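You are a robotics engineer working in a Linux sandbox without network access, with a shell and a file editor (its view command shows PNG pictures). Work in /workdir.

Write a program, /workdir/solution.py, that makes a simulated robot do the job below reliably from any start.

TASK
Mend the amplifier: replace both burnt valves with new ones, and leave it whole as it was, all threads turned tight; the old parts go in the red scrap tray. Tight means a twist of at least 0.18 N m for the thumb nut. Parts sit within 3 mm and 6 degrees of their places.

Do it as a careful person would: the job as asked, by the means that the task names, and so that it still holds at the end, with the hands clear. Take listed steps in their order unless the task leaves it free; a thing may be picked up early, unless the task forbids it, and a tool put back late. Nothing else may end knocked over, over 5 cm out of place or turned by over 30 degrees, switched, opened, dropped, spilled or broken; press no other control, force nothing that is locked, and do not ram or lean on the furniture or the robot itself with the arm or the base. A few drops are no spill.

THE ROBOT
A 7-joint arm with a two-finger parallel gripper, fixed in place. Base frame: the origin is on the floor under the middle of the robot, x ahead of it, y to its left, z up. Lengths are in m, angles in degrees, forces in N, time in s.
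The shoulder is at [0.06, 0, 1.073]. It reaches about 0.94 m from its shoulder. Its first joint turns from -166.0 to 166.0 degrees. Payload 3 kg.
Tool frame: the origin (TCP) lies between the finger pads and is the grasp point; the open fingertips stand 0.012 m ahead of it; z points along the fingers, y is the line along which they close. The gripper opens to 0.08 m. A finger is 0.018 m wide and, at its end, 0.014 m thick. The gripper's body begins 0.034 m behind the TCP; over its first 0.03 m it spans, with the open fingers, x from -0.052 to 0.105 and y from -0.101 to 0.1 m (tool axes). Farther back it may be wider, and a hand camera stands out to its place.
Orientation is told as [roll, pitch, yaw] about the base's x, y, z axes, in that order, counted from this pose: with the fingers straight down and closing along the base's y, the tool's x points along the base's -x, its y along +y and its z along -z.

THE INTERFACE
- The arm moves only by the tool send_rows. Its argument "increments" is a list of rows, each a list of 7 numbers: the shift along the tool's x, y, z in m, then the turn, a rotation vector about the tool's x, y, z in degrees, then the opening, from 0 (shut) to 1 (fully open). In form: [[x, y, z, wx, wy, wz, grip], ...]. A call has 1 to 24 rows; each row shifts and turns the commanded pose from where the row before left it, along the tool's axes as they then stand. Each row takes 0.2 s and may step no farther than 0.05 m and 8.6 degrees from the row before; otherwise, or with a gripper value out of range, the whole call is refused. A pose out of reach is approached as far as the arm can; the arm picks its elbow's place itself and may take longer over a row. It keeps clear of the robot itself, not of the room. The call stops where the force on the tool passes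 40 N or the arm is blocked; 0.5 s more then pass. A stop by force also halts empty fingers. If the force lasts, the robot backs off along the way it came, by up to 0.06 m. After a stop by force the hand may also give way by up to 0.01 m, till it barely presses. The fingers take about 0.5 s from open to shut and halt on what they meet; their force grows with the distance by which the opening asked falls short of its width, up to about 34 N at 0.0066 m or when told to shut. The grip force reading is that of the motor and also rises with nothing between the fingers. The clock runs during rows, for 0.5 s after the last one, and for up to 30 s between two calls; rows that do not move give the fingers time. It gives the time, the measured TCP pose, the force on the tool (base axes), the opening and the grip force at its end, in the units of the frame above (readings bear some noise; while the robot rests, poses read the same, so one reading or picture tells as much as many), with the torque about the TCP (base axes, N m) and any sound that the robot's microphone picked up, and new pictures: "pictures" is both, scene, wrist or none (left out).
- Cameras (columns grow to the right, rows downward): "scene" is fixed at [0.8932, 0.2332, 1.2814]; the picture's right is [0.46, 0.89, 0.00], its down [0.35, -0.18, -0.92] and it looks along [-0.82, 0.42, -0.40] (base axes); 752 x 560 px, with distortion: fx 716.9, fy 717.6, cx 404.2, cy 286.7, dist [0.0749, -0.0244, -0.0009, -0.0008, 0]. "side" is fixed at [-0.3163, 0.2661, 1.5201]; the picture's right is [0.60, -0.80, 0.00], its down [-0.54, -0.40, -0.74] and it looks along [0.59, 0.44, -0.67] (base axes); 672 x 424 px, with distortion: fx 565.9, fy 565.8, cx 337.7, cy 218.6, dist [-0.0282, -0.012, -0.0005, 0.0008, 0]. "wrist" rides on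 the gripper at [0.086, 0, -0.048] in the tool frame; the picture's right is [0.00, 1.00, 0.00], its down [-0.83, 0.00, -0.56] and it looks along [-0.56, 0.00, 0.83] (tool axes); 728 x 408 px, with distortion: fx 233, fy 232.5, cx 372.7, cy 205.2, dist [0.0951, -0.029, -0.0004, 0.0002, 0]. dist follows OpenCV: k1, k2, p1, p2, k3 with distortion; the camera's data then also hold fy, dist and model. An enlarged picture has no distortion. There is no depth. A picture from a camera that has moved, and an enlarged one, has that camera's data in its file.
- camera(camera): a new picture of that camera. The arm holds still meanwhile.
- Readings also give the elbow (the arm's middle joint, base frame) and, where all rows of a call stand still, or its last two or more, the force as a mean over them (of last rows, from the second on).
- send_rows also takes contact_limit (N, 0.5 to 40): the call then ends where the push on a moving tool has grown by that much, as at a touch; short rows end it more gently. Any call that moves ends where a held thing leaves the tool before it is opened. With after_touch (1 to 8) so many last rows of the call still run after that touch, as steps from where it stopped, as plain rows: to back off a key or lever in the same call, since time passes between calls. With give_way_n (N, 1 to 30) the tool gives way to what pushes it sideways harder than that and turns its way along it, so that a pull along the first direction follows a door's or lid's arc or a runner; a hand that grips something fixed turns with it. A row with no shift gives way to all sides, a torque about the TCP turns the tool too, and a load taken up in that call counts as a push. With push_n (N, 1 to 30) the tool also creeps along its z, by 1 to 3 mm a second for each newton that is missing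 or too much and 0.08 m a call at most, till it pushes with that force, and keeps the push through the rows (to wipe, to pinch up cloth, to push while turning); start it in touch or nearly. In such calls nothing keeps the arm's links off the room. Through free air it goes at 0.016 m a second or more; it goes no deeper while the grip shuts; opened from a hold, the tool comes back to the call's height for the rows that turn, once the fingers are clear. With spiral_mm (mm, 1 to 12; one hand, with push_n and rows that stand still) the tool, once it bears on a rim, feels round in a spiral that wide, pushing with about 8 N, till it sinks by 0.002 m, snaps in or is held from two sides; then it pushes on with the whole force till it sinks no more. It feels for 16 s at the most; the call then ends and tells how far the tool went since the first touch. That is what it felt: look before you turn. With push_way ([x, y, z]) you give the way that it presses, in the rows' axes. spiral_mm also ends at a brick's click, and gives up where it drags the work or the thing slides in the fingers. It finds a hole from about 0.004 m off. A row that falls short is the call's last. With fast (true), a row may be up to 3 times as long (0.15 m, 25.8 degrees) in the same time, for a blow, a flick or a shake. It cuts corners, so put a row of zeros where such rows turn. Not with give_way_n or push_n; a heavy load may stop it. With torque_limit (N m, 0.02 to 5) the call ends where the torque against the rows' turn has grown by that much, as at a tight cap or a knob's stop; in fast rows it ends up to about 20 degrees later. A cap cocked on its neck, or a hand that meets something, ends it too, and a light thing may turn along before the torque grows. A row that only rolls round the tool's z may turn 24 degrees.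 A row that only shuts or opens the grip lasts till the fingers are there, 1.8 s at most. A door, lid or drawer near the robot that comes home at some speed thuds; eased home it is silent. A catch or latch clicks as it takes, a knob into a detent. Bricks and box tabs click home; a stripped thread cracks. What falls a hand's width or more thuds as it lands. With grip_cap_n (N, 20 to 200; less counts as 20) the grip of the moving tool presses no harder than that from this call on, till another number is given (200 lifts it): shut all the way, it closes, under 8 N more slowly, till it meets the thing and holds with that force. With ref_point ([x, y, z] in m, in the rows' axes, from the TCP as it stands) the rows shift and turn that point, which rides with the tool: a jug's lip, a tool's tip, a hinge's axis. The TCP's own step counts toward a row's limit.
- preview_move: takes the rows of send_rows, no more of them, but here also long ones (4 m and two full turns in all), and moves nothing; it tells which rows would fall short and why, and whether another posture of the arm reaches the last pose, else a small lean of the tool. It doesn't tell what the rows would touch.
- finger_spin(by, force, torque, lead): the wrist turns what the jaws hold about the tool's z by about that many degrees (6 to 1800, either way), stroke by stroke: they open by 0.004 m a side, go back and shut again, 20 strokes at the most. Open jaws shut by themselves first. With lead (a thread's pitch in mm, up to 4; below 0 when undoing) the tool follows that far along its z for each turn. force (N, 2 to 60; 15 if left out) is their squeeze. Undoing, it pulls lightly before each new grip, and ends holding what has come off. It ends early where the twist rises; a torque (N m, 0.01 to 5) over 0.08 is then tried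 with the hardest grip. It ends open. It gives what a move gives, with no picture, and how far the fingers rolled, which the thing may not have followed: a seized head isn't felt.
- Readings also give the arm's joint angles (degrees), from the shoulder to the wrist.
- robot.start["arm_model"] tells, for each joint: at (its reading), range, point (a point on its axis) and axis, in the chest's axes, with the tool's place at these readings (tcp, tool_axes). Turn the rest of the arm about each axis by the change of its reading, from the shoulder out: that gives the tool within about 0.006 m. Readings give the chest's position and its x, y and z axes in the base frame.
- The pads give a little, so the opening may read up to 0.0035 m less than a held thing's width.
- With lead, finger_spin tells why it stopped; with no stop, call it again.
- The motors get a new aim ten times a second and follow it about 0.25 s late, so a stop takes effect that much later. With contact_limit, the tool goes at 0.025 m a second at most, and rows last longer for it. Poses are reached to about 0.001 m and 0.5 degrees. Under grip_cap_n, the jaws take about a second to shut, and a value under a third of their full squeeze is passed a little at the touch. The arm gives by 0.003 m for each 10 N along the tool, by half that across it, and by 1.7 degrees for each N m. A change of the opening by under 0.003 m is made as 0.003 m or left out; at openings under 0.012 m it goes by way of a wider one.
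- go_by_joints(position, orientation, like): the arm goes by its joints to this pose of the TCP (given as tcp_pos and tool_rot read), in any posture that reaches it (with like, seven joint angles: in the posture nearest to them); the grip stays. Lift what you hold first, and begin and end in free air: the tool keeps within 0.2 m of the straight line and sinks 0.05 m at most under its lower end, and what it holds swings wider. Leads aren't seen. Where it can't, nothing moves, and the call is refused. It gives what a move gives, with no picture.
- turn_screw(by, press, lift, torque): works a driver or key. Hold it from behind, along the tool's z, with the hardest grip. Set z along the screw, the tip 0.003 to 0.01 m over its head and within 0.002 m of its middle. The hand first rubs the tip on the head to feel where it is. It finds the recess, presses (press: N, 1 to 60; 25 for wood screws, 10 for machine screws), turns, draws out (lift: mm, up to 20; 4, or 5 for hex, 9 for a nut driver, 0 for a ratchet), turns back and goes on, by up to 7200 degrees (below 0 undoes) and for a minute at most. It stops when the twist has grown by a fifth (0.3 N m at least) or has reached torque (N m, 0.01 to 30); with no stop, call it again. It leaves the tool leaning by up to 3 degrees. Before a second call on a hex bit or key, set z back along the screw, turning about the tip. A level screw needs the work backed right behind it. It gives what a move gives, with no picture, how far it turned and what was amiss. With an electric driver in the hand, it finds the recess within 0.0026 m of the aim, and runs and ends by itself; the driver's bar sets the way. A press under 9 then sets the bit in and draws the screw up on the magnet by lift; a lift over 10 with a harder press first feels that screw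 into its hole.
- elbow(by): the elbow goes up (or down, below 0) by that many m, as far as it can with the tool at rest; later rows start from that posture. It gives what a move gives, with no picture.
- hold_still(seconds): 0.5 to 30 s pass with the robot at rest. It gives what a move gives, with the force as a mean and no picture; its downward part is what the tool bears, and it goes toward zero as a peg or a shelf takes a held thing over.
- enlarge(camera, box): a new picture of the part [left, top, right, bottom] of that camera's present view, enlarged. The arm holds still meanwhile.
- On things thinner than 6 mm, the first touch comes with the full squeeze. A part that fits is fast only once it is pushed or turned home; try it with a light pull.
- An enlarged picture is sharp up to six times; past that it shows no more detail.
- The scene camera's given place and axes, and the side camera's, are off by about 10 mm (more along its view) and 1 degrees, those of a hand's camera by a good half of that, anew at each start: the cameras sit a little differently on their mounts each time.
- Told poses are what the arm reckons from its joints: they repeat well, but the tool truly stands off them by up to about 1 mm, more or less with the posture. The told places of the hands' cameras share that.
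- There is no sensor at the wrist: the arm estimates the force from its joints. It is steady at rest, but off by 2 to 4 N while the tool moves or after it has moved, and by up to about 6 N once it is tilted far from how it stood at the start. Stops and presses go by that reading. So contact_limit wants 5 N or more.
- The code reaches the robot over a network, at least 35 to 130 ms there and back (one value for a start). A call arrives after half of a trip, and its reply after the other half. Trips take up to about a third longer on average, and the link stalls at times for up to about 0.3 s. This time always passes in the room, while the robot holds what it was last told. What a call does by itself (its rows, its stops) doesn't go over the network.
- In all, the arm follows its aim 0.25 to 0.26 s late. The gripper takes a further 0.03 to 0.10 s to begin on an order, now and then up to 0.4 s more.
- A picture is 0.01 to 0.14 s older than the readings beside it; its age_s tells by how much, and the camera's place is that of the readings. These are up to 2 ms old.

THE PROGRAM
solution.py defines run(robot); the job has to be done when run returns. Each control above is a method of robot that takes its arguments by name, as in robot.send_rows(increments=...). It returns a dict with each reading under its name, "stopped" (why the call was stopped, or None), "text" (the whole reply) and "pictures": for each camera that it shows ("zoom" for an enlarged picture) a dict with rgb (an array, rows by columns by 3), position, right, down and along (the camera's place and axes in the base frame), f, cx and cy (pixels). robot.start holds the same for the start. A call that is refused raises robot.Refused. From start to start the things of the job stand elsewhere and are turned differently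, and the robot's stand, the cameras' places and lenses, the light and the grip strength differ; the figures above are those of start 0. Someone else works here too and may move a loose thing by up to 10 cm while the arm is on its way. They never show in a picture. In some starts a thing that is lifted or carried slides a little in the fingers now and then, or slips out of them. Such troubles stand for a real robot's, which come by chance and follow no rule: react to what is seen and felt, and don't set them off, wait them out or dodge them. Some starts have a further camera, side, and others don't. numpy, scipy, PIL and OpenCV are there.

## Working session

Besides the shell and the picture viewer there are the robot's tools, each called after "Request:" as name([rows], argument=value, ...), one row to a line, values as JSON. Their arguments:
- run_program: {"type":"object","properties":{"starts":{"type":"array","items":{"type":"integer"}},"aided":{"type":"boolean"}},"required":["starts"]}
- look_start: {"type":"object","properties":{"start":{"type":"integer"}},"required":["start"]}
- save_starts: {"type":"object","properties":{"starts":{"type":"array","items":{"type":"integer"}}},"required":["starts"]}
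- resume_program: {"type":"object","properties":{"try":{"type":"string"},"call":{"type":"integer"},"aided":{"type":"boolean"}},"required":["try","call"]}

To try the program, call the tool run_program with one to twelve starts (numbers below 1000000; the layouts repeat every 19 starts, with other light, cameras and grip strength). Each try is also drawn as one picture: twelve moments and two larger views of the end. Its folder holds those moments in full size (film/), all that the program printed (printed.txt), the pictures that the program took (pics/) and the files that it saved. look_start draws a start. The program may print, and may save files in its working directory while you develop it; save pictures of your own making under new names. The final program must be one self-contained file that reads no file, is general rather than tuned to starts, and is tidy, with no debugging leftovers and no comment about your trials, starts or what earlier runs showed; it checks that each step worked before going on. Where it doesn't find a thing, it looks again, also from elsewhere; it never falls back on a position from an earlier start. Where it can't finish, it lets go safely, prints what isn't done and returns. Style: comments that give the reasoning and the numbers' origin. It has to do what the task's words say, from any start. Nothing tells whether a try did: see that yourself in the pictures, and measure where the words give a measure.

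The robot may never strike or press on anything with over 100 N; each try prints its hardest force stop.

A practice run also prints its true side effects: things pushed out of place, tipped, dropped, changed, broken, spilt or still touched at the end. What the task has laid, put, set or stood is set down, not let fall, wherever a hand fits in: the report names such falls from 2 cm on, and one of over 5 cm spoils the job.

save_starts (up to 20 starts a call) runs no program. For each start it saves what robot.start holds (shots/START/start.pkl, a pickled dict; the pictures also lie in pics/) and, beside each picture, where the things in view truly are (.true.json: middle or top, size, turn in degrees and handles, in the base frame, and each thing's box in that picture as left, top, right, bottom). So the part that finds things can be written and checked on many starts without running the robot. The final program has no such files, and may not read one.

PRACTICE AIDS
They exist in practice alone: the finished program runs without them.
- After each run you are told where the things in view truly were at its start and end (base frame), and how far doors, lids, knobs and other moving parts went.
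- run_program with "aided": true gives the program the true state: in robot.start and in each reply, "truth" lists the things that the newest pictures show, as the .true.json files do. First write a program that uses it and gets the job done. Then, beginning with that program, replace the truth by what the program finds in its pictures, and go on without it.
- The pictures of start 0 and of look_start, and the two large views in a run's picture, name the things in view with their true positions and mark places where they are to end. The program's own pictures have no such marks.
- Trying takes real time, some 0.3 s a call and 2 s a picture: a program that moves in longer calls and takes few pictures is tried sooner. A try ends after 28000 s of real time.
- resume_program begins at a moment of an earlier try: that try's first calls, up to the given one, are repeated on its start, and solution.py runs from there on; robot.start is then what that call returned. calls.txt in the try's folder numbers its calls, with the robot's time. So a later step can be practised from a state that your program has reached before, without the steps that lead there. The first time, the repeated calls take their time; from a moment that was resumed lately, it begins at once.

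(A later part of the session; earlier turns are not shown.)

```bash
cd /workdir/dev; cat p40_things.py
```

```text
# ---------------------------------------------------------------------------------------------
# The things of the job, each in a frame of its own. Sizes were measured in enlarged pictures.
# ---------------------------------------------------------------------------------------------

BENCH_GUESS = 0.74      # the usual height of a workbench; the pictures then measure it
ORIGIN = np.zeros(3), np.eye(3)

# Amplifier: origin on the bench under the stud, x along the bar, y away from the front panel.
DECK, SOCKET_TOP, POST_TOP, STUD_TOP = 0.054, 0.060, 0.130, 0.150
SOCKET_X = (-0.038, 0.038)
DECK_FRONT, DECK_BACK, DECK_HALF = -0.038, 0.122, 0.150
ARROW_TIP, ARROW_BASE, ARROW_HALF, ARROW_TOP = -0.0187, -0.0276, 0.005, 0.0546
# Bar and nut: origin in the middle of the underside.
BAR_HALF, BAR_THICKNESS, BAR_HOLE = (0.056, 0.016), 0.008, 0.0102
NUT_RADIUS, NUT_HEIGHT, NUT_NECK, NUT_FACE = 0.013, 0.015, 0.005, 0.0124
# Valve: origin in the underside of its base, z toward the dome, x toward the white mark.
BASE_RADIUS, BASE_HEIGHT, GLASS_RADIUS, VALVE_TOP = 0.016, 0.020, 0.0143, 0.072
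PINS_RADIUS, PINS_LENGTH, SPIGOT_LENGTH = 0.010, 0.011, 0.014
DOME_CENTRE = VALVE_TOP - GLASS_RADIUS
# Holder and tray: origin in the middle of the underside, x along the long side.
HOLDER_HALF, HOLDER_HEIGHT, HOLDER_HOLE, HOLE_X = (0.065, 0.028), 0.024, 0.011, (-0.034, 0.034)
TRAY_HALF, TRAY_HEIGHT, TRAY_FLOOR, TRAY_WALL = (0.085, 0.0625), 0.032, 0.004, 0.004
# Instruction card: origin at the right end of its foot, leaning back along y.
CARD_WIDTH, CARD_LENGTH, CARD_LEAN = 0.42, 0.30, 20.0
CLUTTER_HEIGHT = 0.040      # taken for other things on the bench; guitar parts stand up to 35 mm


def lifted(pose, z, x=0.0):
    return place(pose, [x, 0.0, z]), pose[1]


def amp_solids(pose):
    return [box(pose, [-DECK_HALF, DECK_FRONT, 0], [DECK_HALF, DECK_BACK, DECK]),
            box(pose, [-0.125, -0.056, 0.010], [0.045, DECK_FRONT, 0.040]),         # knobs
            box(pose, [-0.135, 0.055, DECK], [-0.065, 0.115, 0.112]),               # transformers
            box(pose, [0.058, 0.052, DECK], [0.138, 0.120, 0.122]),
            box(pose, [-0.042, 0.072, DECK], [0.042, 0.106, 0.112]),                # the two cans
            cylinder(pose, 0.0052, DECK, POST_TOP), cylinder(pose, 0.0025, DECK, STUD_TOP),
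            *[cylinder(pose, BASE_RADIUS, DECK, SOCKET_TOP, x) for x in SOCKET_X]]


def bar_solids(pose):
    return [box(pose, [-BAR_HALF[0], -BAR_HALF[1], 0], [*BAR_HALF, BAR_THICKNESS])]


def nut_solids(pose):
    return [cylinder(pose, NUT_RADIUS, NUT_NECK, NUT_HEIGHT), cylinder(pose, 0.008, 0, NUT_NECK)]


def valve_solids(pose):
    return [cylinder(pose, BASE_RADIUS, 0, BASE_HEIGHT), capsule(pose, GLASS_RADIUS, BASE_HEIGHT, DOME_CENTRE),
            cylinder(pose, PINS_RADIUS, -SPIGOT_LENGTH, 0)]


def holder_solids(pose):
    return [box(pose, [-HOLDER_HALF[0], -HOLDER_HALF[1], 0], [*HOLDER_HALF, HOLDER_HEIGHT])]


def tray_solids(pose):
    x, y = TRAY_HALF
    outside = box(pose, [-x, -y, 0], [x, y, TRAY_HEIGHT])
    inside = box(pose, [TRAY_WALL - x, TRAY_WALL - y, TRAY_FLOOR], [x - TRAY_WALL, y - TRAY_WALL, 1.0])
    return [lambda points: np.maximum(outside(points), -inside(points))]


def card_face(pose):
    return pose[0], pose[1] @ rot_x(-CARD_LEAN)


def card_solids(pose):
    return [box(card_face(pose), [-CARD_WIDTH, 0, -0.01], [0, 0.15, CARD_LENGTH])]


SOLIDS = dict(amp=amp_solids, bar=bar_solids, nut=nut_solids, old=valve_solids, new=valve_solids,
              holder=holder_solids, tray=tray_solids, card=card_solids)


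def kind(name):
    return name.split()[0]


def prism(loop, height):
    return np.vstack([loop, loop + height * UP])


VALVE_SKIN = np.vstack([ring(r, z, count=12) for r, z in (
    (0.004, -SPIGOT_LENGTH), (PINS_RADIUS, -PINS_LENGTH), (BASE_RADIUS, 0), (BASE_RADIUS, 0.01),
    (BASE_RADIUS, BASE_HEIGHT), (GLASS_RADIUS, 0.033), (GLASS_RADIUS, 0.045), (GLASS_RADIUS, DOME_CENTRE),
    (0.010, VALVE_TOP - 0.004), (0.003, VALVE_TOP))])
SKINS = dict(old=VALVE_SKIN, new=VALVE_SKIN, nut=prism(ring(NUT_RADIUS, 0, count=12), NUT_HEIGHT),
             bar=prism(subdivide(rounded_rectangle(*BAR_HALF, 0.002, 0), 0.008), BAR_THICKNESS),
             holder=prism(subdivide(rounded_rectangle(*HOLDER_HALF, 0.001, 0), 0.008), HOLDER_HEIGHT))


def deck_outlines(eye):
    arrows = [(np.array([[x, ARROW_TIP, ARROW_TOP], [x - ARROW_HALF, ARROW_BASE, ARROW_TOP],
                         [x + ARROW_HALF, ARROW_BASE, ARROW_TOP]]), REDDER) for x in SOCKET_X]
    deck = rounded_rectangle(DECK_HALF, (DECK_BACK - DECK_FRONT) / 2, 0.001, DECK) + [0, (DECK_BACK + DECK_FRONT) / 2, 0]
    return arrows + [(deck, None, lambda p: p[:, 1] < 0.04)]


def bar_outlines(eye):
    body = prism(rounded_rectangle(*BAR_HALF, 0.006, 0.0), BAR_THICKNESS)

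    def near_rim(x):        # the far rim has the hole's own brown wall beside it, and no contrast
        return lambda p: np.sum((p - [x, 0, 0])[:, :2] * unit(eye - [x, 0, 0])[:2], 1) > -0.001

    return [(silhouette(body, eye), None)] + [(ring(BAR_HOLE, BAR_THICKNESS, x), None, near_rim(x)) for x in SOCKET_X]


def nut_outlines(eye):
    return [(ring(NUT_FACE, NUT_HEIGHT), YELLOWER), (ring(0.0032, NUT_HEIGHT), -YELLOWER)]


def whole_amp_outlines(eye):
    """The amplifier with its bar and nut on."""
    outlines = deck_outlines(eye)
    for part, z in ((bar_outlines, POST_TOP), (nut_outlines, POST_TOP + BAR_THICKNESS)):
        for loop, contrast, *keep in part(eye - z * UP):
            outlines.append((loop + z * UP, contrast, *keep))
    return outlines


def assembled_solids(pose):
    valves = [valve_solids(lifted(pose, SOCKET_TOP, x)) for x in SOCKET_X]
    return (amp_solids(pose) + valves[0] + valves[1] + bar_solids(lifted(pose, POST_TOP))
            + nut_solids(lifted(pose, POST_TOP + BAR_THICKNESS)))


def valve_outlines(eye):
    """The black base and spigot. The glass hardly shows, and its dome is a mirror."""
    base = silhouette(prism(ring(BASE_RADIUS, 0.0), BASE_HEIGHT), eye)
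    spigot = silhouette(np.vstack([ring(0.004, 0.0), ring(0.004, 0.002 - SPIGOT_LENGTH),
                                   ring(0.002, -SPIGOT_LENGTH)]), eye)
    return [(base, DARKER), (spigot, DARKER, lambda p: (p[:, 2] < -0.007) & (eye[2] < 0.04))]


def upright_outlines(eye):
    """A standing valve. Seen this steeply, its base mirrors the wood, but its shoulder stays grey."""
    toward = unit(eye[:2])
    base = silhouette(prism(ring(BASE_RADIUS, 0.0), BASE_HEIGHT), eye)
    return [(ring(BASE_RADIUS, BASE_HEIGHT), GREYER, lambda p: p[:, :2] @ toward > -0.006),
            (base, DARKER, lambda p: p[:, 2] < BASE_HEIGHT / 2)]


def find_mark(view, pose, solids):
    """How clearly the white mark shows at each degree round a valve's base; NaN where it can't be seen.

    The mark is 12 degrees wide. Blue sets it off best from the black base and the wood that it mirrors.
    """
    points = place(pose, np.stack([ring(BASE_RADIUS, z, count=360) for z in np.linspace(0.005, 0.015, 7)]))
    colours, seen = view.read(view.project(points))
    seen &= view.sees(points.reshape(-1, 3), solids, margin=0.001).reshape(seen.shape)
    seen &= np.abs(wrap(np.arange(360) - heading(local(pose, view.pose()[0])))) < 75
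    blue = np.sum(np.log(colours[..., 2] + 20) * seen, 0) / np.where(seen.sum(0) >= 3, seen.sum(0), np.nan)

    def mean(first, last):
        return np.mean([np.roll(blue, -k) for k in range(first, last + 1)], 0)

    return mean(-6, 6) - np.maximum(mean(-15, -9), mean(9, 15))


def holder_outlines(eye):
    top = rounded_rectangle(*HOLDER_HALF, 0.0005, HOLDER_HEIGHT)
    return [(top, None)] + [(ring(HOLDER_HOLE, HOLDER_HEIGHT, x), DARKER) for x in HOLE_X]


def tray_outlines(eye):
    return [(silhouette(prism(rounded_rectangle(*TRAY_HALF, 0.012, 0.0), TRAY_HEIGHT), eye), REDDER)]


def card_outlines(eye):
    corners = [[0, 0, 0], [0, 0, CARD_LENGTH], [-CARD_WIDTH, 0, CARD_LENGTH], [-CARD_WIDTH, 0, 0]]
    return [(place(card_face(ORIGIN), corners), GREYER, lambda p: p[:, 2] < 0.05)]


def frame_round(half_x, half_y, gap, width):
    inner = within(-half_x - gap, half_x + gap, -half_y - gap, half_y + gap)
    outer = within(-half_x - gap - width, half_x + gap + width, -half_y - gap - width, half_y + gap + width)
    return lambda x, y: outer(x, y) & ~inner(x, y)


def bar_pattern(colours):
    """A brown strip with a hole at either end."""
    def holes(x, y):
        return np.hypot(np.abs(x) - SOCKET_X[1], y) < 0.007

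    def body(x, y):
        return (within(-0.053, 0.053, -0.014, 0.014)(x, y) & (np.hypot(x, y) > 0.018)
                & (np.hypot(np.abs(x) - SOCKET_X[1], y) > 0.011))

    rim = frame_round(*BAR_HALF, 0.006, 0.008)
    return lambda mean, yaw: mean(colours.brown, body) - mean(colours.brown, rim) - mean(colours.brown, holes) / 2


def nut_pattern(colours):
    return lambda mean, yaw: mean(colours.brass, around(0.004, 0.011)) - mean(colours.brass, around(0.018, 0.026))


def tray_pattern(colours):
    inside, rim = frame_round(*TRAY_HALF, -0.016, 0.014), frame_round(*TRAY_HALF, 0.003, 0.014)
    return lambda mean, yaw: mean(colours.red, inside) - mean(colours.red, rim)


def valve_pattern(colours):
    """A lying valve: a black base and a darkish core, with little of the kind round them."""
    stuff = (1 - colours.wood) * (1 - colours.red) * (1 - colours.pale) * colours.seen
    black = colours.grey * colours.dark
    rim = frame_round(0.040, BASE_RADIUS, 0.005, 0.008)

    def score(mean, yaw):
        body = np.minimum(mean(black, within(0.002, 0.018, -0.012, 0.012)), mean(stuff, within(0.022, 0.064, -0.008, 0.008)))
        return body - mean(stuff, lambda x, y: rim(x - 0.030, y))
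    return score


def holder_pattern(colours):
    """Wood on wood: it shows by its straight edges and its two holes, dark or with a valve in them."""
    gy, gx = np.gradient(cv2.GaussianBlur(colours.light, (0, 0), 0.7))
    strength, normal = ramp(np.hypot(gx, gy), 0.015, 0.06) * colours.seen, np.arctan2(gy, gx)
    light = np.clip(colours.light - colours.wood_light, -0.7, 0.3)
    x1, y1 = HOLDER_HALF

    def score(mean, yaw):
        ends = strength * np.cos(2 * (normal - np.radians(yaw)))
        edges = (mean(ends, lambda x, y: within(x1 - 0.002, x1 + 0.002, -y1, y1)(np.abs(x), y))
                 - 2 * mean(ends, lambda x, y: within(-x1, x1, y1 - 0.002, y1 + 0.002)(x, np.abs(y)))) / 3
        holes = [mean(light, around(0.014, 0.020, x)) - mean(light, around(0, 0.009, x)) for x in HOLE_X]
        return (edges + sum(np.clip(hole, 0, 0.4) for hole in holes)) * mean(colours.wood, within(-x1, x1, -y1, y1))
    return score


def card_pattern(colours):
    """The right end of its foot: white behind, bench in front and beside."""
    white = colours.grey * (1 - colours.dark)
    return lambda mean, yaw: (np.minimum(mean(white, within(-0.06, -0.002, 0.002, 0.012)), mean(white, within(-0.012, -0.002, 0.002, 0.03)))
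                              - mean(white, within(-0.06, 0.0, -0.014, -0.002)) - mean(white, within(0.004, 0.024, -0.01, 0.012)))


LYING = rot_y(90.0)     # a valve on its side, dome toward x
# For each kind: pattern, its height over the thing's foot, its radius, the yaws to try, outlines.
LOOKS = dict(bar=(bar_pattern, BAR_THICKNESS, 0.08, range(0, 180, 6), bar_outlines),
             nut=(nut_pattern, NUT_HEIGHT, 0.03, [0], nut_outlines),
             tray=(tray_pattern, TRAY_HEIGHT, 0.135, range(0, 180, 5), tray_outlines),
             holder=(holder_pattern, HOLDER_HEIGHT, 0.076, range(0, 180, 3), holder_outlines),
             card=(card_pattern, 0.0, 0.065, range(-9, 10, 3), card_outlines),
             new=(valve_pattern, BASE_RADIUS, 0.09, range(0, 360, 8), valve_outlines),
             old=(valve_pattern, BASE_RADIUS, 0.09, range(0, 360, 8), valve_outlines))


def spot(sort, view, ground, half, solids=(), count=1):
    """Likely poses of a kind of thing that rests on the level pose ground, within half of its origin."""
    pattern, height, radius, yaws, _ = LOOKS[sort]
    cell = 0.002 if sort != "tray" else 0.003
    reach_x, reach_y = np.broadcast_to(half, 2) + radius
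    points = plane(ground, (-reach_x, reach_x), (-reach_y, reach_y), height, cell)
    rgb, seen = view.read_plane(points)
    if solids:
        coarse = points[::3, ::3]
        visible = view.sees(coarse.reshape(-1, 3) + 0.002 * UP, solids).reshape(coarse.shape[:2])
        seen &= np.kron(visible, np.ones((3, 3), bool))[:seen.shape[0], :seen.shape[1]]
    found = []
    for score, point, yaw in search(points, cell, radius, pattern(Colours(rgb, seen)), yaws, count):
        R = ground[1] @ rot_z(yaw)
        found.append((score, (point, R @ LYING) if sort in ("new", "old") else (point - height * UP, R)))
    return found


def spot_tray(view):
    """Rough place of the largest red patch that is as large as the tray, or None."""
    red = cv2.morphologyEx(np.uint8(Colours(cv2.blur(view.rgb, (3, 3)), view.open > 0).red > 0.5),
                           cv2.MORPH_OPEN, np.ones((3, 3), np.uint8))
    count, _, stats, centres = cv2.connectedComponentsWithStats(red)
    for k in sorted(range(1, count), key=lambda k: -stats[k, cv2.CC_STAT_AREA]):
        point = view.hit(centres[k], BENCH_GUESS + TRAY_HEIGHT / 2)
        area = stats[k, cv2.CC_STAT_AREA] * (local(view.pose(), point)[2] / view.f[0]) ** 2
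        if 0.002 < area < 0.05 and np.hypot(*point[:2]) < 1.1:
            return point
    return None


def spot_amp(view, near, shoulder):
    """Rough pose of the amplifier, from the bar on top of it; its front faces the robot."""
    score, (p, R) = spot("bar", view, (near * [1, 1, 0] + (BENCH_GUESS + POST_TOP) * UP, np.eye(3)), 0.47)[0]
    if score < 0.55:
        return None
    return p - POST_TOP * UP, R if R[:, 1] @ (p - shoulder) > 0 else R @ rot_z(180)


def map_bench(views, ground, solids):
    """Returns the y of the bench's front edge, and a solid for all that is not bare bench behind it.

    What the known solids hide in every view counts as bare; what no view covers, as taken.
    """
    cell, corner = 0.005, np.array([-0.40, -0.45])
    points = plane(ground, (corner[0], 0.75), (corner[1], 0.35), 0.0, cell)
    bare, hidden, covered = (np.zeros(points.shape[:2], bool) for _ in range(3))
    for view in views:
        colours = Colours(*view.read_plane(points))
        visible = view.sees(points.reshape(-1, 3), solids, margin=0.005).reshape(bare.shape)
        bare |= visible & (colours.wood > 0.5)
        covered |= visible & colours.seen
        hidden |= ~visible
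    taken = ndimage.binary_opening(~bare & (covered | ~hidden), np.ones((2, 2)))
    taken |= ndimage.binary_closing(taken, np.ones((5, 5)))
    # The floor and the bench's legs can have its colour, but only in loose patches and narrow tongues.
    parts, _ = ndimage.label(~taken)
    row, column = np.int32(-corner[::-1] / cell)
    taken = parts != parts[row, column]
    edge = int(np.median(np.argmin(taken[:, column - 30:column + 40], axis=0)))
    taken[:edge + 2] = False
    apart = cell * (ndimage.distance_transform_edt(~taken) - ndimage.distance_transform_edt(taken) + taken - 0.5)

    def distance(points):
        p = local(ground, points)
        at = np.moveaxis((p[..., 1::-1] - corner[::-1]) / cell, -1, 0)
        beside = ndimage.map_coordinates(apart, at, order=1, mode="nearest")
        return overshoot(np.stack([beside, p[..., 2] - CLUTTER_HEIGHT], -1))
    return corner[1] + cell * edge, distance
```

```bash
cd /workdir/dev; cat p50_motion.py p60_plan.py
```

```text
# ---------------------------------------------------------------------------------------------
# Getting about: a model of the bench that every move and every viewpoint is checked against.
# ---------------------------------------------------------------------------------------------

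AMPLE = 0.03        # a gap so wide that more is of no use


class Scene:
    """Where things are. A thing's name is its kind, with a number if there are several."""

    def __init__(self):
        self.bench = BENCH_GUESS
        self.poses = {}
        self.edge = -np.inf     # of the bench's front, along the amplifier's y
        self.clutter = []       # solids for whatever else stands on the bench

    def solids(self, *without):
        solids = [lambda points: points[..., 2] - self.bench] if "bench" not in without else []
        for name, pose in self.poses.items():
            if name not in without:
                solids += SOLIDS[kind(name)](pose)
        return solids + (self.clutter if "clutter" not in without else [])


class Mover(Arm):
    def __init__(self, robot):
        super().__init__(robot)
        self.scene = Scene()
        self.camera = WRIST_CAMERA, self.R.T @ View(robot.start["pictures"]["wrist"]).told[1]
        self.mount = np.zeros(6)
        self.held = None        # name of the thing in the hand
        self.in_hand = None     # and its pose in the tool frame

    def gaps(self, p, R, points, solids):
        """For each of many tool poses, the least distance of the tool's points from the solids."""
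        middle = (points.min(0) + points.max(0)) / 2
        radius = np.linalg.norm(points - middle, axis=1).max()
        gaps = np.full(len(p), AMPLE)
        for solid in solids:
            near = (solid(p + R @ middle) < radius + AMPLE) & (gaps > -AMPLE / 3)
            if near.any():
                there = solid(p[near, None] + points @ R[near].transpose(0, 2, 1))
                gaps[near] = np.minimum(gaps[near], there.min(1))
        return gaps

    def body_gaps(self, p, R, solids):
        """The same for the hand's body and the arm's links; minus infinity where it is out of reach."""
        q, reached = self.kin.solve(p, R)
        joints = self.kin.forward(q)[2]
        links = np.concatenate([np.linspace(joints[:, 3], joints[:, 5], 8, axis=1),
                                np.linspace(joints[:, 5], joints[:, 6], 3, axis=1)], 1)
        gaps = np.minimum(nearest(solids, links).min(1) - LINK_RADIUS, self.gaps(p, R, HAND_BODY, solids))
        return np.where(reached, gaps, -np.inf)

    def tips(self):
        """Points of the fingers and of what they hold."""
        points = finger_points(self.opening).reshape(-1, 3)
        return np.vstack([points, place(self.in_hand, SKINS[kind(self.held)])]) if self.held else points

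    def clearances(self, poses):
        p, R = (np.array(column) for column in zip(*poses))
        solids = self.scene.solids()
        return np.minimum(self.gaps(p, R, self.tips(), solids), self.body_gaps(p, R, solids))

    def at_ease(self, pose):
        """The nearest pose that points straight down at 0.47 to 0.62 m, where no joint is near a stop."""
        out = (pose[0] - self.kin.shoulder) * [1, 1, 0]
        return pose[0] - out + unit(out) * np.clip(np.linalg.norm(out), 0.47, 0.62), down(lean_and_twist(pose[1])[1])

    def route(self, p, R):
        """A free path to a pose, or None. Low ways come first: what slips then has less far to fall."""
        start, goal = (self.p, self.R), (p, R)
        first, last = self.clearances([start, goal])
        first = max(first, -0.002)
        ways = [[goal]]
        for detour in (False, True):
            for height in self.scene.bench + np.array([0.06, 0.09, 0.13, 0.18, 0.23, 0.28, 0.34]):
                rise, fall = ((q + max(0, height - q[2]) * UP, turned) for q, turned in (start, goal))
                ways.append([rise, *map(self.at_ease, (rise, fall) if detour else ()), fall, goal])
        for way in ways:
            path = self.path(way, step=0.012, angle=6.0)
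            points = np.array([pose[0] for pose in path])
            # The arm cuts corners, so 15 mm are kept, except near ends that are closer by design.
            needed = np.minimum(0.015, np.minimum(first + 0.1 * np.linalg.norm(points - self.p, axis=1),
                                                  last + 0.1 * np.linalg.norm(points - p, axis=1)) - 0.002)
            free = self.clearances(path)
            # The arm may be standing closer to a joint's stop than new poses are allowed to.
            leaving = np.cumsum(np.isfinite(free)) == 0
            if np.all((free > needed) | (leaving & (np.arange(len(path)) < 6))) and np.isfinite(free[-1]):
                return way
        return None

    def travel(self, p, R):
        way = self.route(p, R)
        if way is None:
            raise GiveUp("there is no free way for the arm")
        return self.follow(way)

    def follow(self, way):
        """Go along a way. The arm lets its elbow sag over time, so that is raised when it gets low."""
        self.raise_elbow()
        stopped = self.send(self.steps(self.path(way, step=0.025 if self.held else 0.04)))
        if stopped == "out of reach":
            self.raise_elbow()
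            stopped = self.move(*way[-1], step=0.02)
        return stopped

    def raise_elbow(self):
        q, reached = self.kin.solve(self.p, self.R)
        if reached[0] and abs(self.q[2] - q[0, 2]) > 15:
            sag = self.kin.forward(q)[2][0, 3, 2] - self.kin.forward(self.q[None])[2][0, 3, 2]
            if sag > 0.005:
                self.note(self.robot.elbow(by=float(sag)))

    def picture(self, target=None, radius=0.0):
        """The hand camera's view; with a target, enlarged to that radius round it."""
        if target is None:
            view = View(self.robot.camera(camera="wrist")["pictures"]["wrist"], self.mount)
        else:
            lens = self.lens_at(self.p, self.R)
            pixels = lens.project(target + radius * np.vstack([np.eye(3), -np.eye(3)]) @ lens.pose()[1].T)
            size = np.array(lens.rgb.shape[1::-1])
            half = size / 2 * np.clip((np.ptp(pixels, axis=0) / size).max(), 1 / 6, 1)   # sharp up to 6 times
            centre = np.clip((pixels.min(0) + pixels.max(0)) / 2, half, size - half)
            reply = self.robot.enlarge(camera="wrist", box=[int(v) for v in (*(centre - half), *(centre + half))])
            view = View(reply["pictures"]["zoom"], self.mount)
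        # The picture's own told place is a millimetre off the TCP's; hand and eye have to agree.
        view.told = place((self.p, self.R), WRIST_CAMERA), view.told[1]
        return view.without(place((self.p, self.R), finger_points(self.opening)), 0.002)

    def held_pose(self):
        return chain((self.p, self.R), self.in_hand)

    def lens_at(self, p, R):
        """The hand camera as it would stand at a tool pose."""
        view = View(self.robot.start["pictures"]["wrist"], self.mount)
        view.told = chain((p, R), self.camera)
        return view

    def viewpoint(self, target, radius, distance, azimuth, elevation, yaw=None, lean=(0.0, 0.0, 0.0)):
        """A way to a pose that shows the target from about that side, or None.

        All figures are wishes; reach, obstacles and the picture's borders overrule them.
        """
        wish = direction(azimuth, elevation)
        ways = unit([wish + [x, y, 0] for x in np.arange(-3, 4) * 0.2 for y in np.arange(-3, 4) * 0.2])
        eyes = np.concatenate([target + ways * distance * k for k in (1.0, 1.25, 1.6)])
        eye_cost = np.concatenate([angle_between(ways, wish) / 10 + k for k in (0, 1.5, 4)])
        solids = self.scene.solids()
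        sight = np.linspace(target + radius * unit(eyes - target), eyes, 25, axis=1)
        eye_cost[nearest(solids, sight).min(1) < 0] += 20
        outward = np.cross(-UP, unit((target - self.kin.shoulder) * [1, 1, 0]))
        leans = [(np.add(lean, k * outward), abs(k) / 12) for k in (0, 15, 30, 45, -15)]
        yaws = np.arange(0, 360, 15.0)
        wished_yaw = self.twist_now() if yaw is None else wrap(yaw, self.twist_middle(target))
        yaw_cost = np.abs(wrap(yaws, self.twist_middle(target)) - wished_yaw) / (90 if yaw is None else 15)
        R = np.array([from_rotvec(w) @ down(a) for w, _ in leans for a in yaws])
        cost = eye_cost[:, None] + np.concatenate([yaw_cost + c for _, c in leans])
        seen = np.einsum("ei,rij->erj", target - eyes, R @ self.camera[1])
        # The target belongs between the picture's top and the fingers, 40 and 22 degrees off its middle.
        spread = np.degrees(np.arctan(radius / np.linalg.norm(target - eyes, axis=1)))[:, None]
        row, column = (np.degrees(np.arctan2(seen[..., k], seen[..., 2])) for k in (1, 0))
        lowest = -12 if self.held else 22
        cost += (np.maximum(0, spread - 40 - row) + np.maximum(0, row + spread - lowest)) / 2 + (column / 25) ** 2
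        order = np.argsort(cost, axis=None)[:1500]
        for batch in np.split(order, 30):
            e, r = np.unravel_index(batch, cost.shape)
            poses = list(zip(eyes[e] - R[r] @ self.camera[0], R[r]))
            for k in np.flatnonzero(self.clearances(poses) > 0.02)[:3]:
                way = self.route(*poses[k])
                if way:
                    return way
        return None

    def look(self, target, radius, distance=0.2, azimuth=0.0, elevation=90.0, **wishes):
        way = self.viewpoint(target, radius, distance, azimuth, elevation, **wishes)
        if way is None:
            raise GiveUp("no place to look from is within reach")
        self.follow(way)
        return self.picture(target, radius)


# ---------------------------------------------------------------------------------------------
# Choosing a grasp: it has to have room and be within reach both where a thing is and where it goes.
# ---------------------------------------------------------------------------------------------

# pose: the tool in the thing's frame, closing along its y; gap: each open finger's distance from it.
Grasp = namedtuple("Grasp", "pose width gap cost")
# start and goal are the thing's poses; cost is the sum of all that is not ideal about them.
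Plan = namedtuple("Plan", "name grasp start goal cost")

HOVER = 0.045           # the hand comes and goes straight up, by more than the loose things' height
FINGER_ROOM = 0.0015    # what is left of the pictures' and the arm's errors, 1 mm each
BODY_ROOM = 0.005       # the hand's body is known less well


def grasp_at(point, width, pitch=0.0, flip=0, rise=0.0, gap=0.005, cost=0.0):
    """A grasp that comes down the thing's z, or leans toward its x by pitch; rise makes it shallow."""
    R = rot_y(-pitch) @ down(flip)
    return Grasp((np.array(point) - rise * R[:, 2], R), width, gap, cost)


def side_grasps():
    """Across a lying valve's glass or base. The pads reach at least 4 mm past its middle."""
    return [grasp_at([0, 0, along], 2 * radius, pitch, flip, rise, gap, a + b + c + abs(pitch - 70) / 30)
            for along, radius, a in ((0.040, GLASS_RADIUS, 0), (0.032, GLASS_RADIUS, 0.2), (0.049, GLASS_RADIUS, 0.3),
                                     (0.055, GLASS_RADIUS, 1.5), (0.010, BASE_RADIUS, 1))
            for rise, b in ((0.002, 0), (0.005, 0.3), (0.008, 1.5))
            for gap, c in ((0.005, 0), (0.0025, 1.5))
            for pitch in range(40, 141, 10) for flip in (0, 180)]


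def end_grasps():
    """From a lying valve's dome to the rim of its base, for one that has no room at its sides.

    End to end it is 86 mm, more than the jaws open, but 18 to 25 degrees askew it is 74 mm. With
    the pads' middle 19.5 mm off its origin, both touch 4 mm inside their edge and miss the pins.
    """
    grasps = []
    for skew in (18, 25):
        for side in range(-120, 121, 30):       # where the rim is touched; 0 is on top
            outward, _, closing = (rot_z(180 + side) @ rot_y(-skew)).T
            low = -BASE_RADIUS * np.sin(np.radians(skew))
            high = DOME_CENTRE * closing[2] + GLASS_RADIUS
            along = unit([1, 0, 0] - closing[0] * closing)
            for y in (closing, -closing):
                R = np.column_stack([np.cross(y, along), y, along])
                corner = np.abs(outward @ R).sum() - 1      # a pad set corner first juts out farther
                p = (0.0198 + 0.006 * corner) * outward + (low + high) / 2 * closing
                grasps += [Grasp((p - rise * along, R), high - low, (FULL_OPENING - high + low) / 2, 2 * corner + cost)
                           for rise, cost in ((0.003, 4.0), (0.006, 5.0))]
    return grasps


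def top_grasps(pitches):
    """Over a standing valve's dome, as deep as the stud beside the sockets lets the hand come."""
    return [grasp_at([0, 0, 0.058 - abs(pitch) * 0.0002], 2 * GLASS_RADIUS, pitch, flip, gap=0.0055)
            for pitch in pitches for flip in (0, 180)]


def holder_grasps():
    return [grasp_at([x, 0, z], 2 * HOLDER_HALF[1], pitch, flip, 0.0, gap, 30 * abs(x) + abs(pitch) / 15 + a + b)
            for x in np.arange(-5, 6) * 0.011 for pitch in (-30, -15, 0, 15, 30) for flip in (0, 180)
            for z, a in ((0.019, 0), (0.024, 1)) for gap, b in ((0.006, 0), (0.003, 1.5))]


# The fingertips end about 2 mm above the underside of these two, so that they can be set down flat.
BAR_GRASPS = [grasp_at([0, 0, 0.0138], 2 * BAR_HALF[1], flip=flip, gap=0.008) for flip in (0, 180)]
NUT_GRASPS = [grasp_at([0, 0, 0.0148], 2 * NUT_RADIUS, gap=0.009)]


def spun(pose, angles, cost=0.0):
    """A round thing's pose, turned about its own axis, as (pose, cost) pairs; cost is per degree."""
    return [((pose[0], pose[1] @ rot_z(angle)), cost * abs(angle)) for angle in angles]


def resting(sort, point, R):
    """The pose in which a thing rests on the level of point, with its middle over that point."""
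    skin = SKINS[sort] @ R.T
    middle = (skin.min(0) + skin.max(0)) / 2
    return point - [middle[0], middle[1], skin[:, 2].min()], R


class Planner(Mover):
    def rate(self, name, pairs):
        """The cost of each (thing's pose, grasp) pair; infinite where there is no room or no reach."""
        p, R = (np.array(column) for column in zip(*[chain(pose, grasp.pose) for pose, grasp in pairs]))
        opening = np.array([grasp.width + 2 * grasp.gap for _, grasp in pairs])
        solids = self.scene.solids(name)
        fingers, body = np.zeros(len(p)), np.full(len(p), -np.inf)
        for value in np.unique(opening):
            these = opening == value
            fingers[these] = self.gaps(p[these], R[these], finger_points(value).reshape(-1, 3), solids)
        left = fingers > FINGER_ROOM
        if left.any():
            body[left] = self.gaps(p[left], R[left], HAND_BODY, solids)
        for height in (0.0, HOVER):
            left = body > BODY_ROOM
            if left.any():
                body[left] = np.minimum(body[left], self.body_gaps(p[left] + height * UP, R[left], solids))
        lean = angle_between(R[:, :, 2], -UP)
        # finger_spin and every later turn are better off with the wrist away from its end stops.
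        twist = [abs(wrap(lean_and_twist(turned)[1] - self.twist_middle(point))) for point, turned in zip(p, R)]
        cost = (3 * ramp(fingers, 0.005, FINGER_ROOM) ** 2 + 3 * ramp(body, 0.020, BODY_ROOM) ** 2
                + (lean / 60) ** 2 + (np.array(twist) / 200) ** 2)
        return np.where(body > BODY_ROOM, cost, np.inf)

    def plan(self, name, grasps, starts, goals):
        """The best way to take a thing to one of its goals, or None. Starts and goals are (pose, cost)."""
        first = self.rate(name, [(pose, grasp) for grasp in grasps for pose, _ in starts]).reshape(len(grasps), -1)
        first += np.add.outer([grasp.cost for grasp in grasps], [cost for _, cost in starts])
        goal_costs = np.array([cost for _, cost in goals])
        best = None
        for k in np.argsort(first.min(1))[:60]:
            if not goals or first[k].min() + goal_costs.min() >= (best.cost if best else np.inf):
                break
            total = first[k].min() + goal_costs + self.rate(name, [(pose, grasps[k]) for pose, _ in goals])
            if total.min() < (best.cost if best else np.inf):
                best = Plan(name, grasps[k], starts[first[k].argmin()][0], goals[total.argmin()][0], total.min())
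        return best

    def free_places(self, name, turns, room, near, count=40):
        """(pose, cost) pairs for a thing on bare bench, with room round it, the nearest to a point first."""
        amp, sort = self.scene.poses["amp"], kind(name)
        points = plane(amp, (-0.36, 0.50), (-0.34, 0.16), 0.0, 0.015).reshape(-1, 3)
        distance = np.linalg.norm((points - self.kin.shoulder)[:, :2], axis=1)
        solids = self.scene.solids(name, "bench") + [lambda points: local(amp, points)[..., 1] - self.scene.edge]
        # Between 0.33 and 0.76 m from the shoulder, the hand can point straight down at any yaw.
        points = points[(distance > 0.33) & (distance < 0.76) & (nearest(solids, points + 0.01 * UP) > room)]
        places = []
        for R, turn_cost in turns:
            p = points + resting(sort, np.zeros(3), R)[0]
            gaps = self.gaps(p, np.broadcast_to(R, (len(p), 3, 3)), SKINS[sort], solids)
            cost = turn_cost + 10 * np.linalg.norm(points - near, axis=1) + 3 * ramp(gaps, AMPLE, room)
            places += [((p[k], R), cost[k]) for k in np.argsort(cost) if gaps[k] > room][:max(3, count // len(turns))]
        return sorted(places, key=lambda pair: pair[1])[:count]
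```

```bash
cd /workdir/dev; cat p70_find.py p80_handle.py
```

```text
# ---------------------------------------------------------------------------------------------
# Finding the things on the bench, and finding them again.
# ---------------------------------------------------------------------------------------------

NEW, OLD = ("new 0", "new 1"), ("old 0", "old 1")
# The least pattern score and outline share that are taken for the thing itself.
CONVINCING = dict(bar=(0.4, 0.45), nut=(0.3, 0.45), tray=(0.45, 0.5), holder=(0.8, 0.45), card=(0.5, 0.15),
                  new=(0.4, 0.45), old=(0.3, 0.4))
RADIUS = dict(tray=0.125, holder=0.085, bar=0.07, nut=0.03, new=0.06, old=0.06)     # that a picture needs


def is_valve(name):
    return kind(name) in ("new", "old")


def standing(pose):
    return pose[1][2, 2] > 0.7


def middle(name, pose):
    return place(pose, [0, 0, 0.029 if is_valve(name) else 0.008])


class Finder(Planner):
    def amp(self, x=0.0, y=0.0, z=0.0):
        return place(self.scene.poses["amp"], [x, y, z])

    def front(self):
        """The azimuth that the amplifier's front panel faces."""
        return heading(-self.scene.poses["amp"][1][:, 1])

    def ground(self, point, height=0.0):
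        return np.append(point[:2], self.scene.bench + height), self.scene.poses["amp"][1]

    def socket(self, k):
        """A valve's pose in a socket: its mark faces the red arrow in front."""
        return self.amp(SOCKET_X[k], 0, SOCKET_TOP), rot_z(self.front())

    def holes(self):
        return [lifted(self.scene.poses["holder"], HOLDER_HEIGHT, x) for x in HOLE_X]

    def find_amp(self):
        """Look down on the benches, first where the fixed cameras show the red tray."""
        pictures = self.robot.start["pictures"]
        trays = [spot_tray(View(pictures[camera])) for camera in pictures if camera != "wrist"]
        azimuths = [self.kin.azimuth(tray) + 15 for tray in trays if tray is not None]
        here = self.kin.azimuth(self.p)
        azimuths += sorted(range(-140, 141, 40), key=lambda azimuth: abs(azimuth - here))
        for azimuth in azimuths:
            # From 0.4 m over the bench, the wide hand camera takes in all of it.
            self.travel(self.kin.shoulder * [1, 1, 0] + 0.45 * direction(azimuth) + (BENCH_GUESS + 0.41) * UP, down(azimuth))
            view = self.picture()
            tray = spot_tray(view)
            amp = None if tray is None else spot_amp(view, tray, self.kin.shoulder)
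            if amp is not None and self.calibrate(amp):
                return view, tray
        raise GiveUp("the amplifier was not found")

    def set_amp(self, amp):
        self.scene.bench = amp[0][2]
        self.scene.poses.update(amp=amp, bar=lifted(amp, POST_TOP), nut=lifted(amp, POST_TOP + BAR_THICKNESS))
        self.scene.poses.update({name: self.socket(k) for k, name in enumerate(OLD)})

    def calibrate(self, rough):
        """Measure the amplifier from six sides, which also tells how the hand camera sits on its mount."""
        self.set_amp(rough)
        self.scene.poses["card"] = self.amp(0.42, 0.14), rough[1]       # till it is measured: a wide one
        views = []
        for side, elevation, distance, lean in ((0, 75, 0.36, -20), (0, 85, 0.2, 0), (-80, 60, 0.2, 0),
                                                (0, 45, 0.18, 25), (80, 60, 0.2, 0), (170, 80, 0.22, 0)):
            yaw = self.front() + 180 + side
            views.append(self.look(self.amp(0, -0.005, 0.10), 0.075, distance, yaw + 180, elevation,
                                   yaw=yaw, lean=lean * np.cross(-UP, direction(yaw))))
        amp, share = fit(views, whole_amp_outlines, rough, [0.02, 0.02, 0.02, 0.03, 0.03, 5],
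                         [0.014, 0.01, 0.006, 0.003, 0.002, 0.0015, 0.001], assembled_solids(rough), calibrate=True)
        say('calibrate', amp[0], heading(amp[1][:, 0]), share, self.mount)
        if share < 0.6:
            self.mount[:] = 0
            self.scene = Scene()
            return False
        self.set_amp((amp[0], rot_z(heading(amp[1][:, 0]))))
        return True

    def measure(self, name, views, pose, rough=True):
        """A resting thing's pose and the share of its outlines that the views confirm.

        A rough pose may be 15 mm and 20 degrees off, any other 3 mm and 3 degrees.
        """
        outlines, solids = LOOKS[kind(name)][4], self.scene.solids(name, "bench", "clutter")
        if self.held:
            solids += SOLIDS[kind(self.held)](self.held_pose())
        if not is_valve(name):
            reaches = [0.008, 0.005, 0.003, 0.0015, 0.001] if rough else [0.003, 0.0015, 0.001]
            return fit(views, outlines, pose, [0.01, 0.01, 0.0004, 0.05, 0.05, 0.01 if name == "nut" else 5], reaches, solids)
        if standing(pose):
            pose = hunt(views, upright_outlines, pose, [0.003, 0.003, 0, 0, 0, 0], solids) if rough else pose
            return fit(views, upright_outlines, pose, [0.002, 0.002, 0.0003, 0.1, 0.1, 0.01], [0.0015, 0.001], solids)
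        if "holder" in self.scene.poses:        # its shaded side and its holes would pass for the black base
            views = [view.without([place(self.scene.poses["holder"], SKINS["holder"])], 0.0005) for view in views]
        if not rough:
            return fit(views, outlines, pose, [0.001, 0.001, 0.0002, 0.1, 0.1, 1], [0.002, 0.0015, 0.001], solids)
        level, found = np.append(middle(name, pose)[:2], place(pose, VALVE_SKIN)[:, 2].min()), []
        # On its base and its thinner glass a valve dips by 2 degrees; with its pins on the holder, by 11.
        for dip, doubt in ((2, 0.0), (11, 0.08)):
            pose = resting("new", level, rot_z(heading(pose[1][:, 2])) @ rot_y(90 + dip))
            pose = hunt(views, outlines, pose, [0.006, 0.006, 0, 0, 0, 10], solids)
            pose, share = fit(views, outlines, pose, [0.002, 0.002, 0.0004, 0.3, 0.3, 3], [0.002, 0.0015, 0.001], solids)
            found.append((pose, share - doubt))
        return max(found, key=lambda pair: pair[1])

    def close_views(self, name, pose):
        if is_valve(name) and not standing(pose):
            pins = heading(-pose[1][:, 2])
            sides = [(pins, 88), (pins - 50, 60), (pins + 50, 60)]
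        else:
            sides = [(self.front(), 55 if is_valve(name) else 80), (self.front() + 45, 55)]
        radius = RADIUS[kind(name)]
        return [self.look(middle(name, pose), radius, 0.12 + radius, *side) for side in sides]

    def examine(self, name, pose, views=None):
        """Look closely at a place. If the thing is there, the scene takes its measured pose."""
        self.scene.poses[name] = pose
        pose, share = self.measure(name, views or self.close_views(name, pose), pose)
        del self.scene.poses[name]
        say('examine', name, share, middle(name, pose), heading(pose[1][:, 2 if is_valve(name) and not standing(pose) else 0]))
        if share > CONVINCING[kind(name)][1]:
            self.scene.poses[name] = pose
        return name in self.scene.poses

    def confirm(self, name):
        """One picture from where the hand is: is the thing still in its place? If so, that is trimmed."""
        pose = self.scene.poses[name]
        now, share = self.measure(name, [self.picture(middle(name, pose), RADIUS[kind(name)])], pose, rough=False)
        say('confirm', name, share, 1000 * (middle(name, now) - middle(name, pose)), rotvec(now[1] @ pose[1].T)[2])
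        if share > 0.3:
            self.scene.poses[name] = now
        return share > 0.3

    def pick_out(self, name, view, centre, half, height=0.0):
        """Find a thing in a wide view: the likeliest places are looked at closely till one is it."""
        self.scene.poses.pop(name, None)
        solids = self.scene.solids("bench", "clutter")
        for score, pose in spot(kind(name), view, self.ground(centre, height), half, solids, count=3):
            say('spot', name, score, middle(name, pose))
            if score > CONVINCING[kind(name)][0] and self.examine(name, pose, [view] if name in ("tray", "card") else None):
                return True
        return False

    def wide_view(self, centre, side=0.0):
        return self.look(self.ground(centre)[0], 0.19, 0.33, self.front() + side, 80)

    def find(self, name, near):
        """Search round a place, then all over the bench, then once more from another side."""
        self.scene.poses.pop(name, None)
        if kind(name) == "new" and "holder" in self.scene.poses and self.find_standing([name]):
            return
        for side in (0, 120):
            for centre in (near, self.amp(0.29, -0.01), self.amp(0.0, -0.12), self.amp(0.0, 0.08)):
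                view = self.wide_view(centre, side)
                heights = [0.0] if name in ("tray", "holder", "card") else [0.0, DECK]
                if any(self.pick_out(name, view, centre, 0.15, height) for height in heights):
                    return
        raise GiveUp(f"{name} was not found")

    def find_standing(self, names):
        """See whether new valves that are not yet found stand in the holder."""
        views = self.close_views("holder", self.scene.poses["holder"])
        for hole in self.free_holes():
            missing = [name for name in names if name not in self.scene.poses]
            if missing:
                self.examine(missing[0], hole, views)
        return all(name in self.scene.poses for name in names)

    def free_holes(self):
        return [hole for hole in self.holes()
                if all(np.linalg.norm(pose[0] - hole[0]) > 0.012 for name, pose in self.scene.poses.items() if is_valve(name))]

    def survey(self):
        overview, tray = self.find_amp()
        right = self.wide_view(self.amp(0.29, -0.01))
        wide_card = self.scene.poses["card"]
        if not self.pick_out("card", right, self.amp(0.29, 0.16), (0.2, 0.05)):
            self.scene.poses["card"] = wide_card
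        for name, centre, half in (("tray", tray, 0.06), ("holder", self.amp(0.29, 0.03), 0.12)):
            if not self.pick_out(name, right, centre, half):
                self.find(name, centre)
        self.find_standing(NEW)
        front = self.wide_view(self.amp(0.0, -0.12))
        for name in NEW:
            if not (name in self.scene.poses or self.pick_out(name, right, self.amp(0.29, 0.03), 0.13)
                    or self.pick_out(name, front, self.amp(0, -0.12), (0.2, 0.08))):
                self.find(name, self.scene.poses["holder"][0])
        self.scene.edge, clutter = map_bench([overview, right, front], self.scene.poses["amp"], self.scene.solids("bench"))
        self.scene.clutter = [clutter]

    def locate_mark(self, name):
        """Go round a standing valve till its mark shows; its pose is then turned to face that way."""
        pose = self.scene.poses[name]
        unseen, tried = np.ones(360, bool), []
        for _ in range(5):
            # Next comes the side with the most that is still unseen, and that was not tried yet.
            gain = ndimage.uniform_filter1d(unseen.astype(float), 110, mode="wrap")
            azimuths = np.arange(360) + heading(pose[1][:, 0])
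            gain -= 0.001 * np.abs(wrap(azimuths - self.front())) + sum(np.abs(wrap(azimuths - a)) < 25 for a in tried)
            tried.append(azimuths[np.argmax(gain)])
            view = self.look(place(pose, [0, 0, 0.014]), 0.035, 0.15, tried[-1], 48)
            now, share = self.measure(name, [view], pose)
            clear = find_mark(view, now, self.scene.solids(name, "bench", "clutter"))
            say('mark', share, np.nanmax(clear), np.nanargmax(clear), int(np.isfinite(clear).sum()), now[0])
            if share < 0.35:
                raise Mishap(name, "it does not stand where it did")
            unseen &= np.isnan(clear)
            if np.any(clear > 0.2):
                self.scene.poses[name] = now[0], now[1] @ rot_z(np.nanargmax(clear))
                return True
        return False


# ---------------------------------------------------------------------------------------------
# Taking and putting.
# ---------------------------------------------------------------------------------------------

TOUCH = 6.0             # N; the force reading is off by up to 4 N while the arm moves
GRIP = 40.0             # N; above what the jaws have, but under a cap they shut gently
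GIVE = 0.0003           # m for each N, by the data sheet
STILL = np.zeros(6)


class Handler(Finder):
    grasp = None

    def send(self, steps, **options):
        stopped = super().send(steps, **options)
        if self.held and abs(self.opening - self.grasp.width) > 0.006:
            raise Mishap(self.held, "it slipped in the fingers")
        return stopped

    def lower(self, p, R, beyond=0.0):
        """Go straight down to a pose, feeling for a touch. Returns how far above it the hand ended."""
        self.move(p - beyond * UP, R, step=0.004, contact_limit=TOUCH)
        say('lower', 1000 * (self.p - p))
        return self.p[2] - p[2]

    def press(self, force, steps=(STILL,) * 3, **options):
        """Push straight down with a force, through these rows."""
        return self.send(steps, push_n=force, push_way=[float(v) for v in self.R.T @ -UP], **options)

    def rise(self, by=HOVER):
        self.move(self.p + by * UP, step=0.012)

    def grip(self, plan):
        """Go to a thing, look at it once more from just above, and shut the jaws on it."""
        name, grasp = plan.name, plan.grasp
        tool = chain(plan.start, grasp.pose)
        say('PLAN', name, plan.cost, grasp.pose[0], grasp.pose[1][:, 2], grasp.width, 'goal', middle(name, plan.goal))
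        self.asked_opening = grasp.width + 2 * grasp.gap
        self.travel(tool[0] + HOVER * UP, tool[1])
        before = self.scene.poses[name]
        if not self.confirm(name):
            raise Mishap(name, "it is not where it was")
        p, R = chain(self.scene.poses[name], chain(inverse(before), tool))
        self.move(p + 0.028 * UP, R)
        if self.lower(p, R) > 0.003:
            raise Mishap(name, "a finger met something on its way down")
        self.set_opening(0.0, grip_cap_n=GRIP)
        # The pads give, so the opening reads up to 3.5 mm short.
        if not -0.004 < self.opening - grasp.width < 0.003:
            raise Mishap(name, "the jaws did not shut to its width")
        self.held, self.grasp, self.in_hand = name, grasp, inverse(grasp.pose)
        del self.scene.poses[name]

    def take(self, plan):
        self.grip(plan)
        self.rise()

    def carry(self, goals, onto=None):
        """Bring the held thing over the best of its goals; returns the tool's pose for that goal.

        goals is a function, for they change if the thing that they lie on has been moved.
        """
        for _ in range(3):
            pairs = goals()
            costs = self.rate(self.held, [(pose, self.grasp) for pose, _ in pairs]) + [cost for _, cost in pairs]
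            if not np.isfinite(costs).any():
                raise Mishap(self.held, "there is no room where it should go")
            p, R = chain(pairs[np.argmin(costs)][0], self.grasp.pose)
            self.travel(p + HOVER * UP, R)
            self.picture(middle(self.held, self.held_pose()), 0.06)
            if onto is None:
                return p, R
            before = self.scene.poses[onto]
            if self.confirm(onto):
                return p, R
            self.find(onto, before[0])
        raise GiveUp(f"{onto} does not stay in its place")

    def release(self):
        self.scene.poses[self.held] = self.held_pose()
        self.held = None
        self.set_opening(self.grasp.width + 2 * self.grasp.gap)
        self.rise()

    def put(self, goals, onto=None):
        p, R = self.carry(goals, onto)
        self.move(p + 0.02 * UP, R)
        self.lower(p, R, beyond=0.008)
        self.release()

    def feel_in(self, p, R, rim, spiral):
        """Lower a part into its place; if it lands on a rim, this high up, feel round for the way in."""
        self.move(p + (rim + 0.012) * UP, R)
        if self.lower(p, R, beyond=0.002) > rim / 2:
            self.press(8, spiral_mm=spiral)
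            say('spiral', 1000 * (self.p - p))
        return self.p[2] - p[2]

    def let_go(self):
        """Set down whatever is still in the jaws where it is, and back off."""
        name, self.held = self.held, None
        if name:
            self.scene.poses[name] = self.held_pose()
            if self.opening > 0.005:
                self.lower(np.append(self.p[:2], self.scene.bench + FINGERTIP), self.R)
        self.set_opening(min(FULL_OPENING, self.opening + 0.01))
        self.rise()
```

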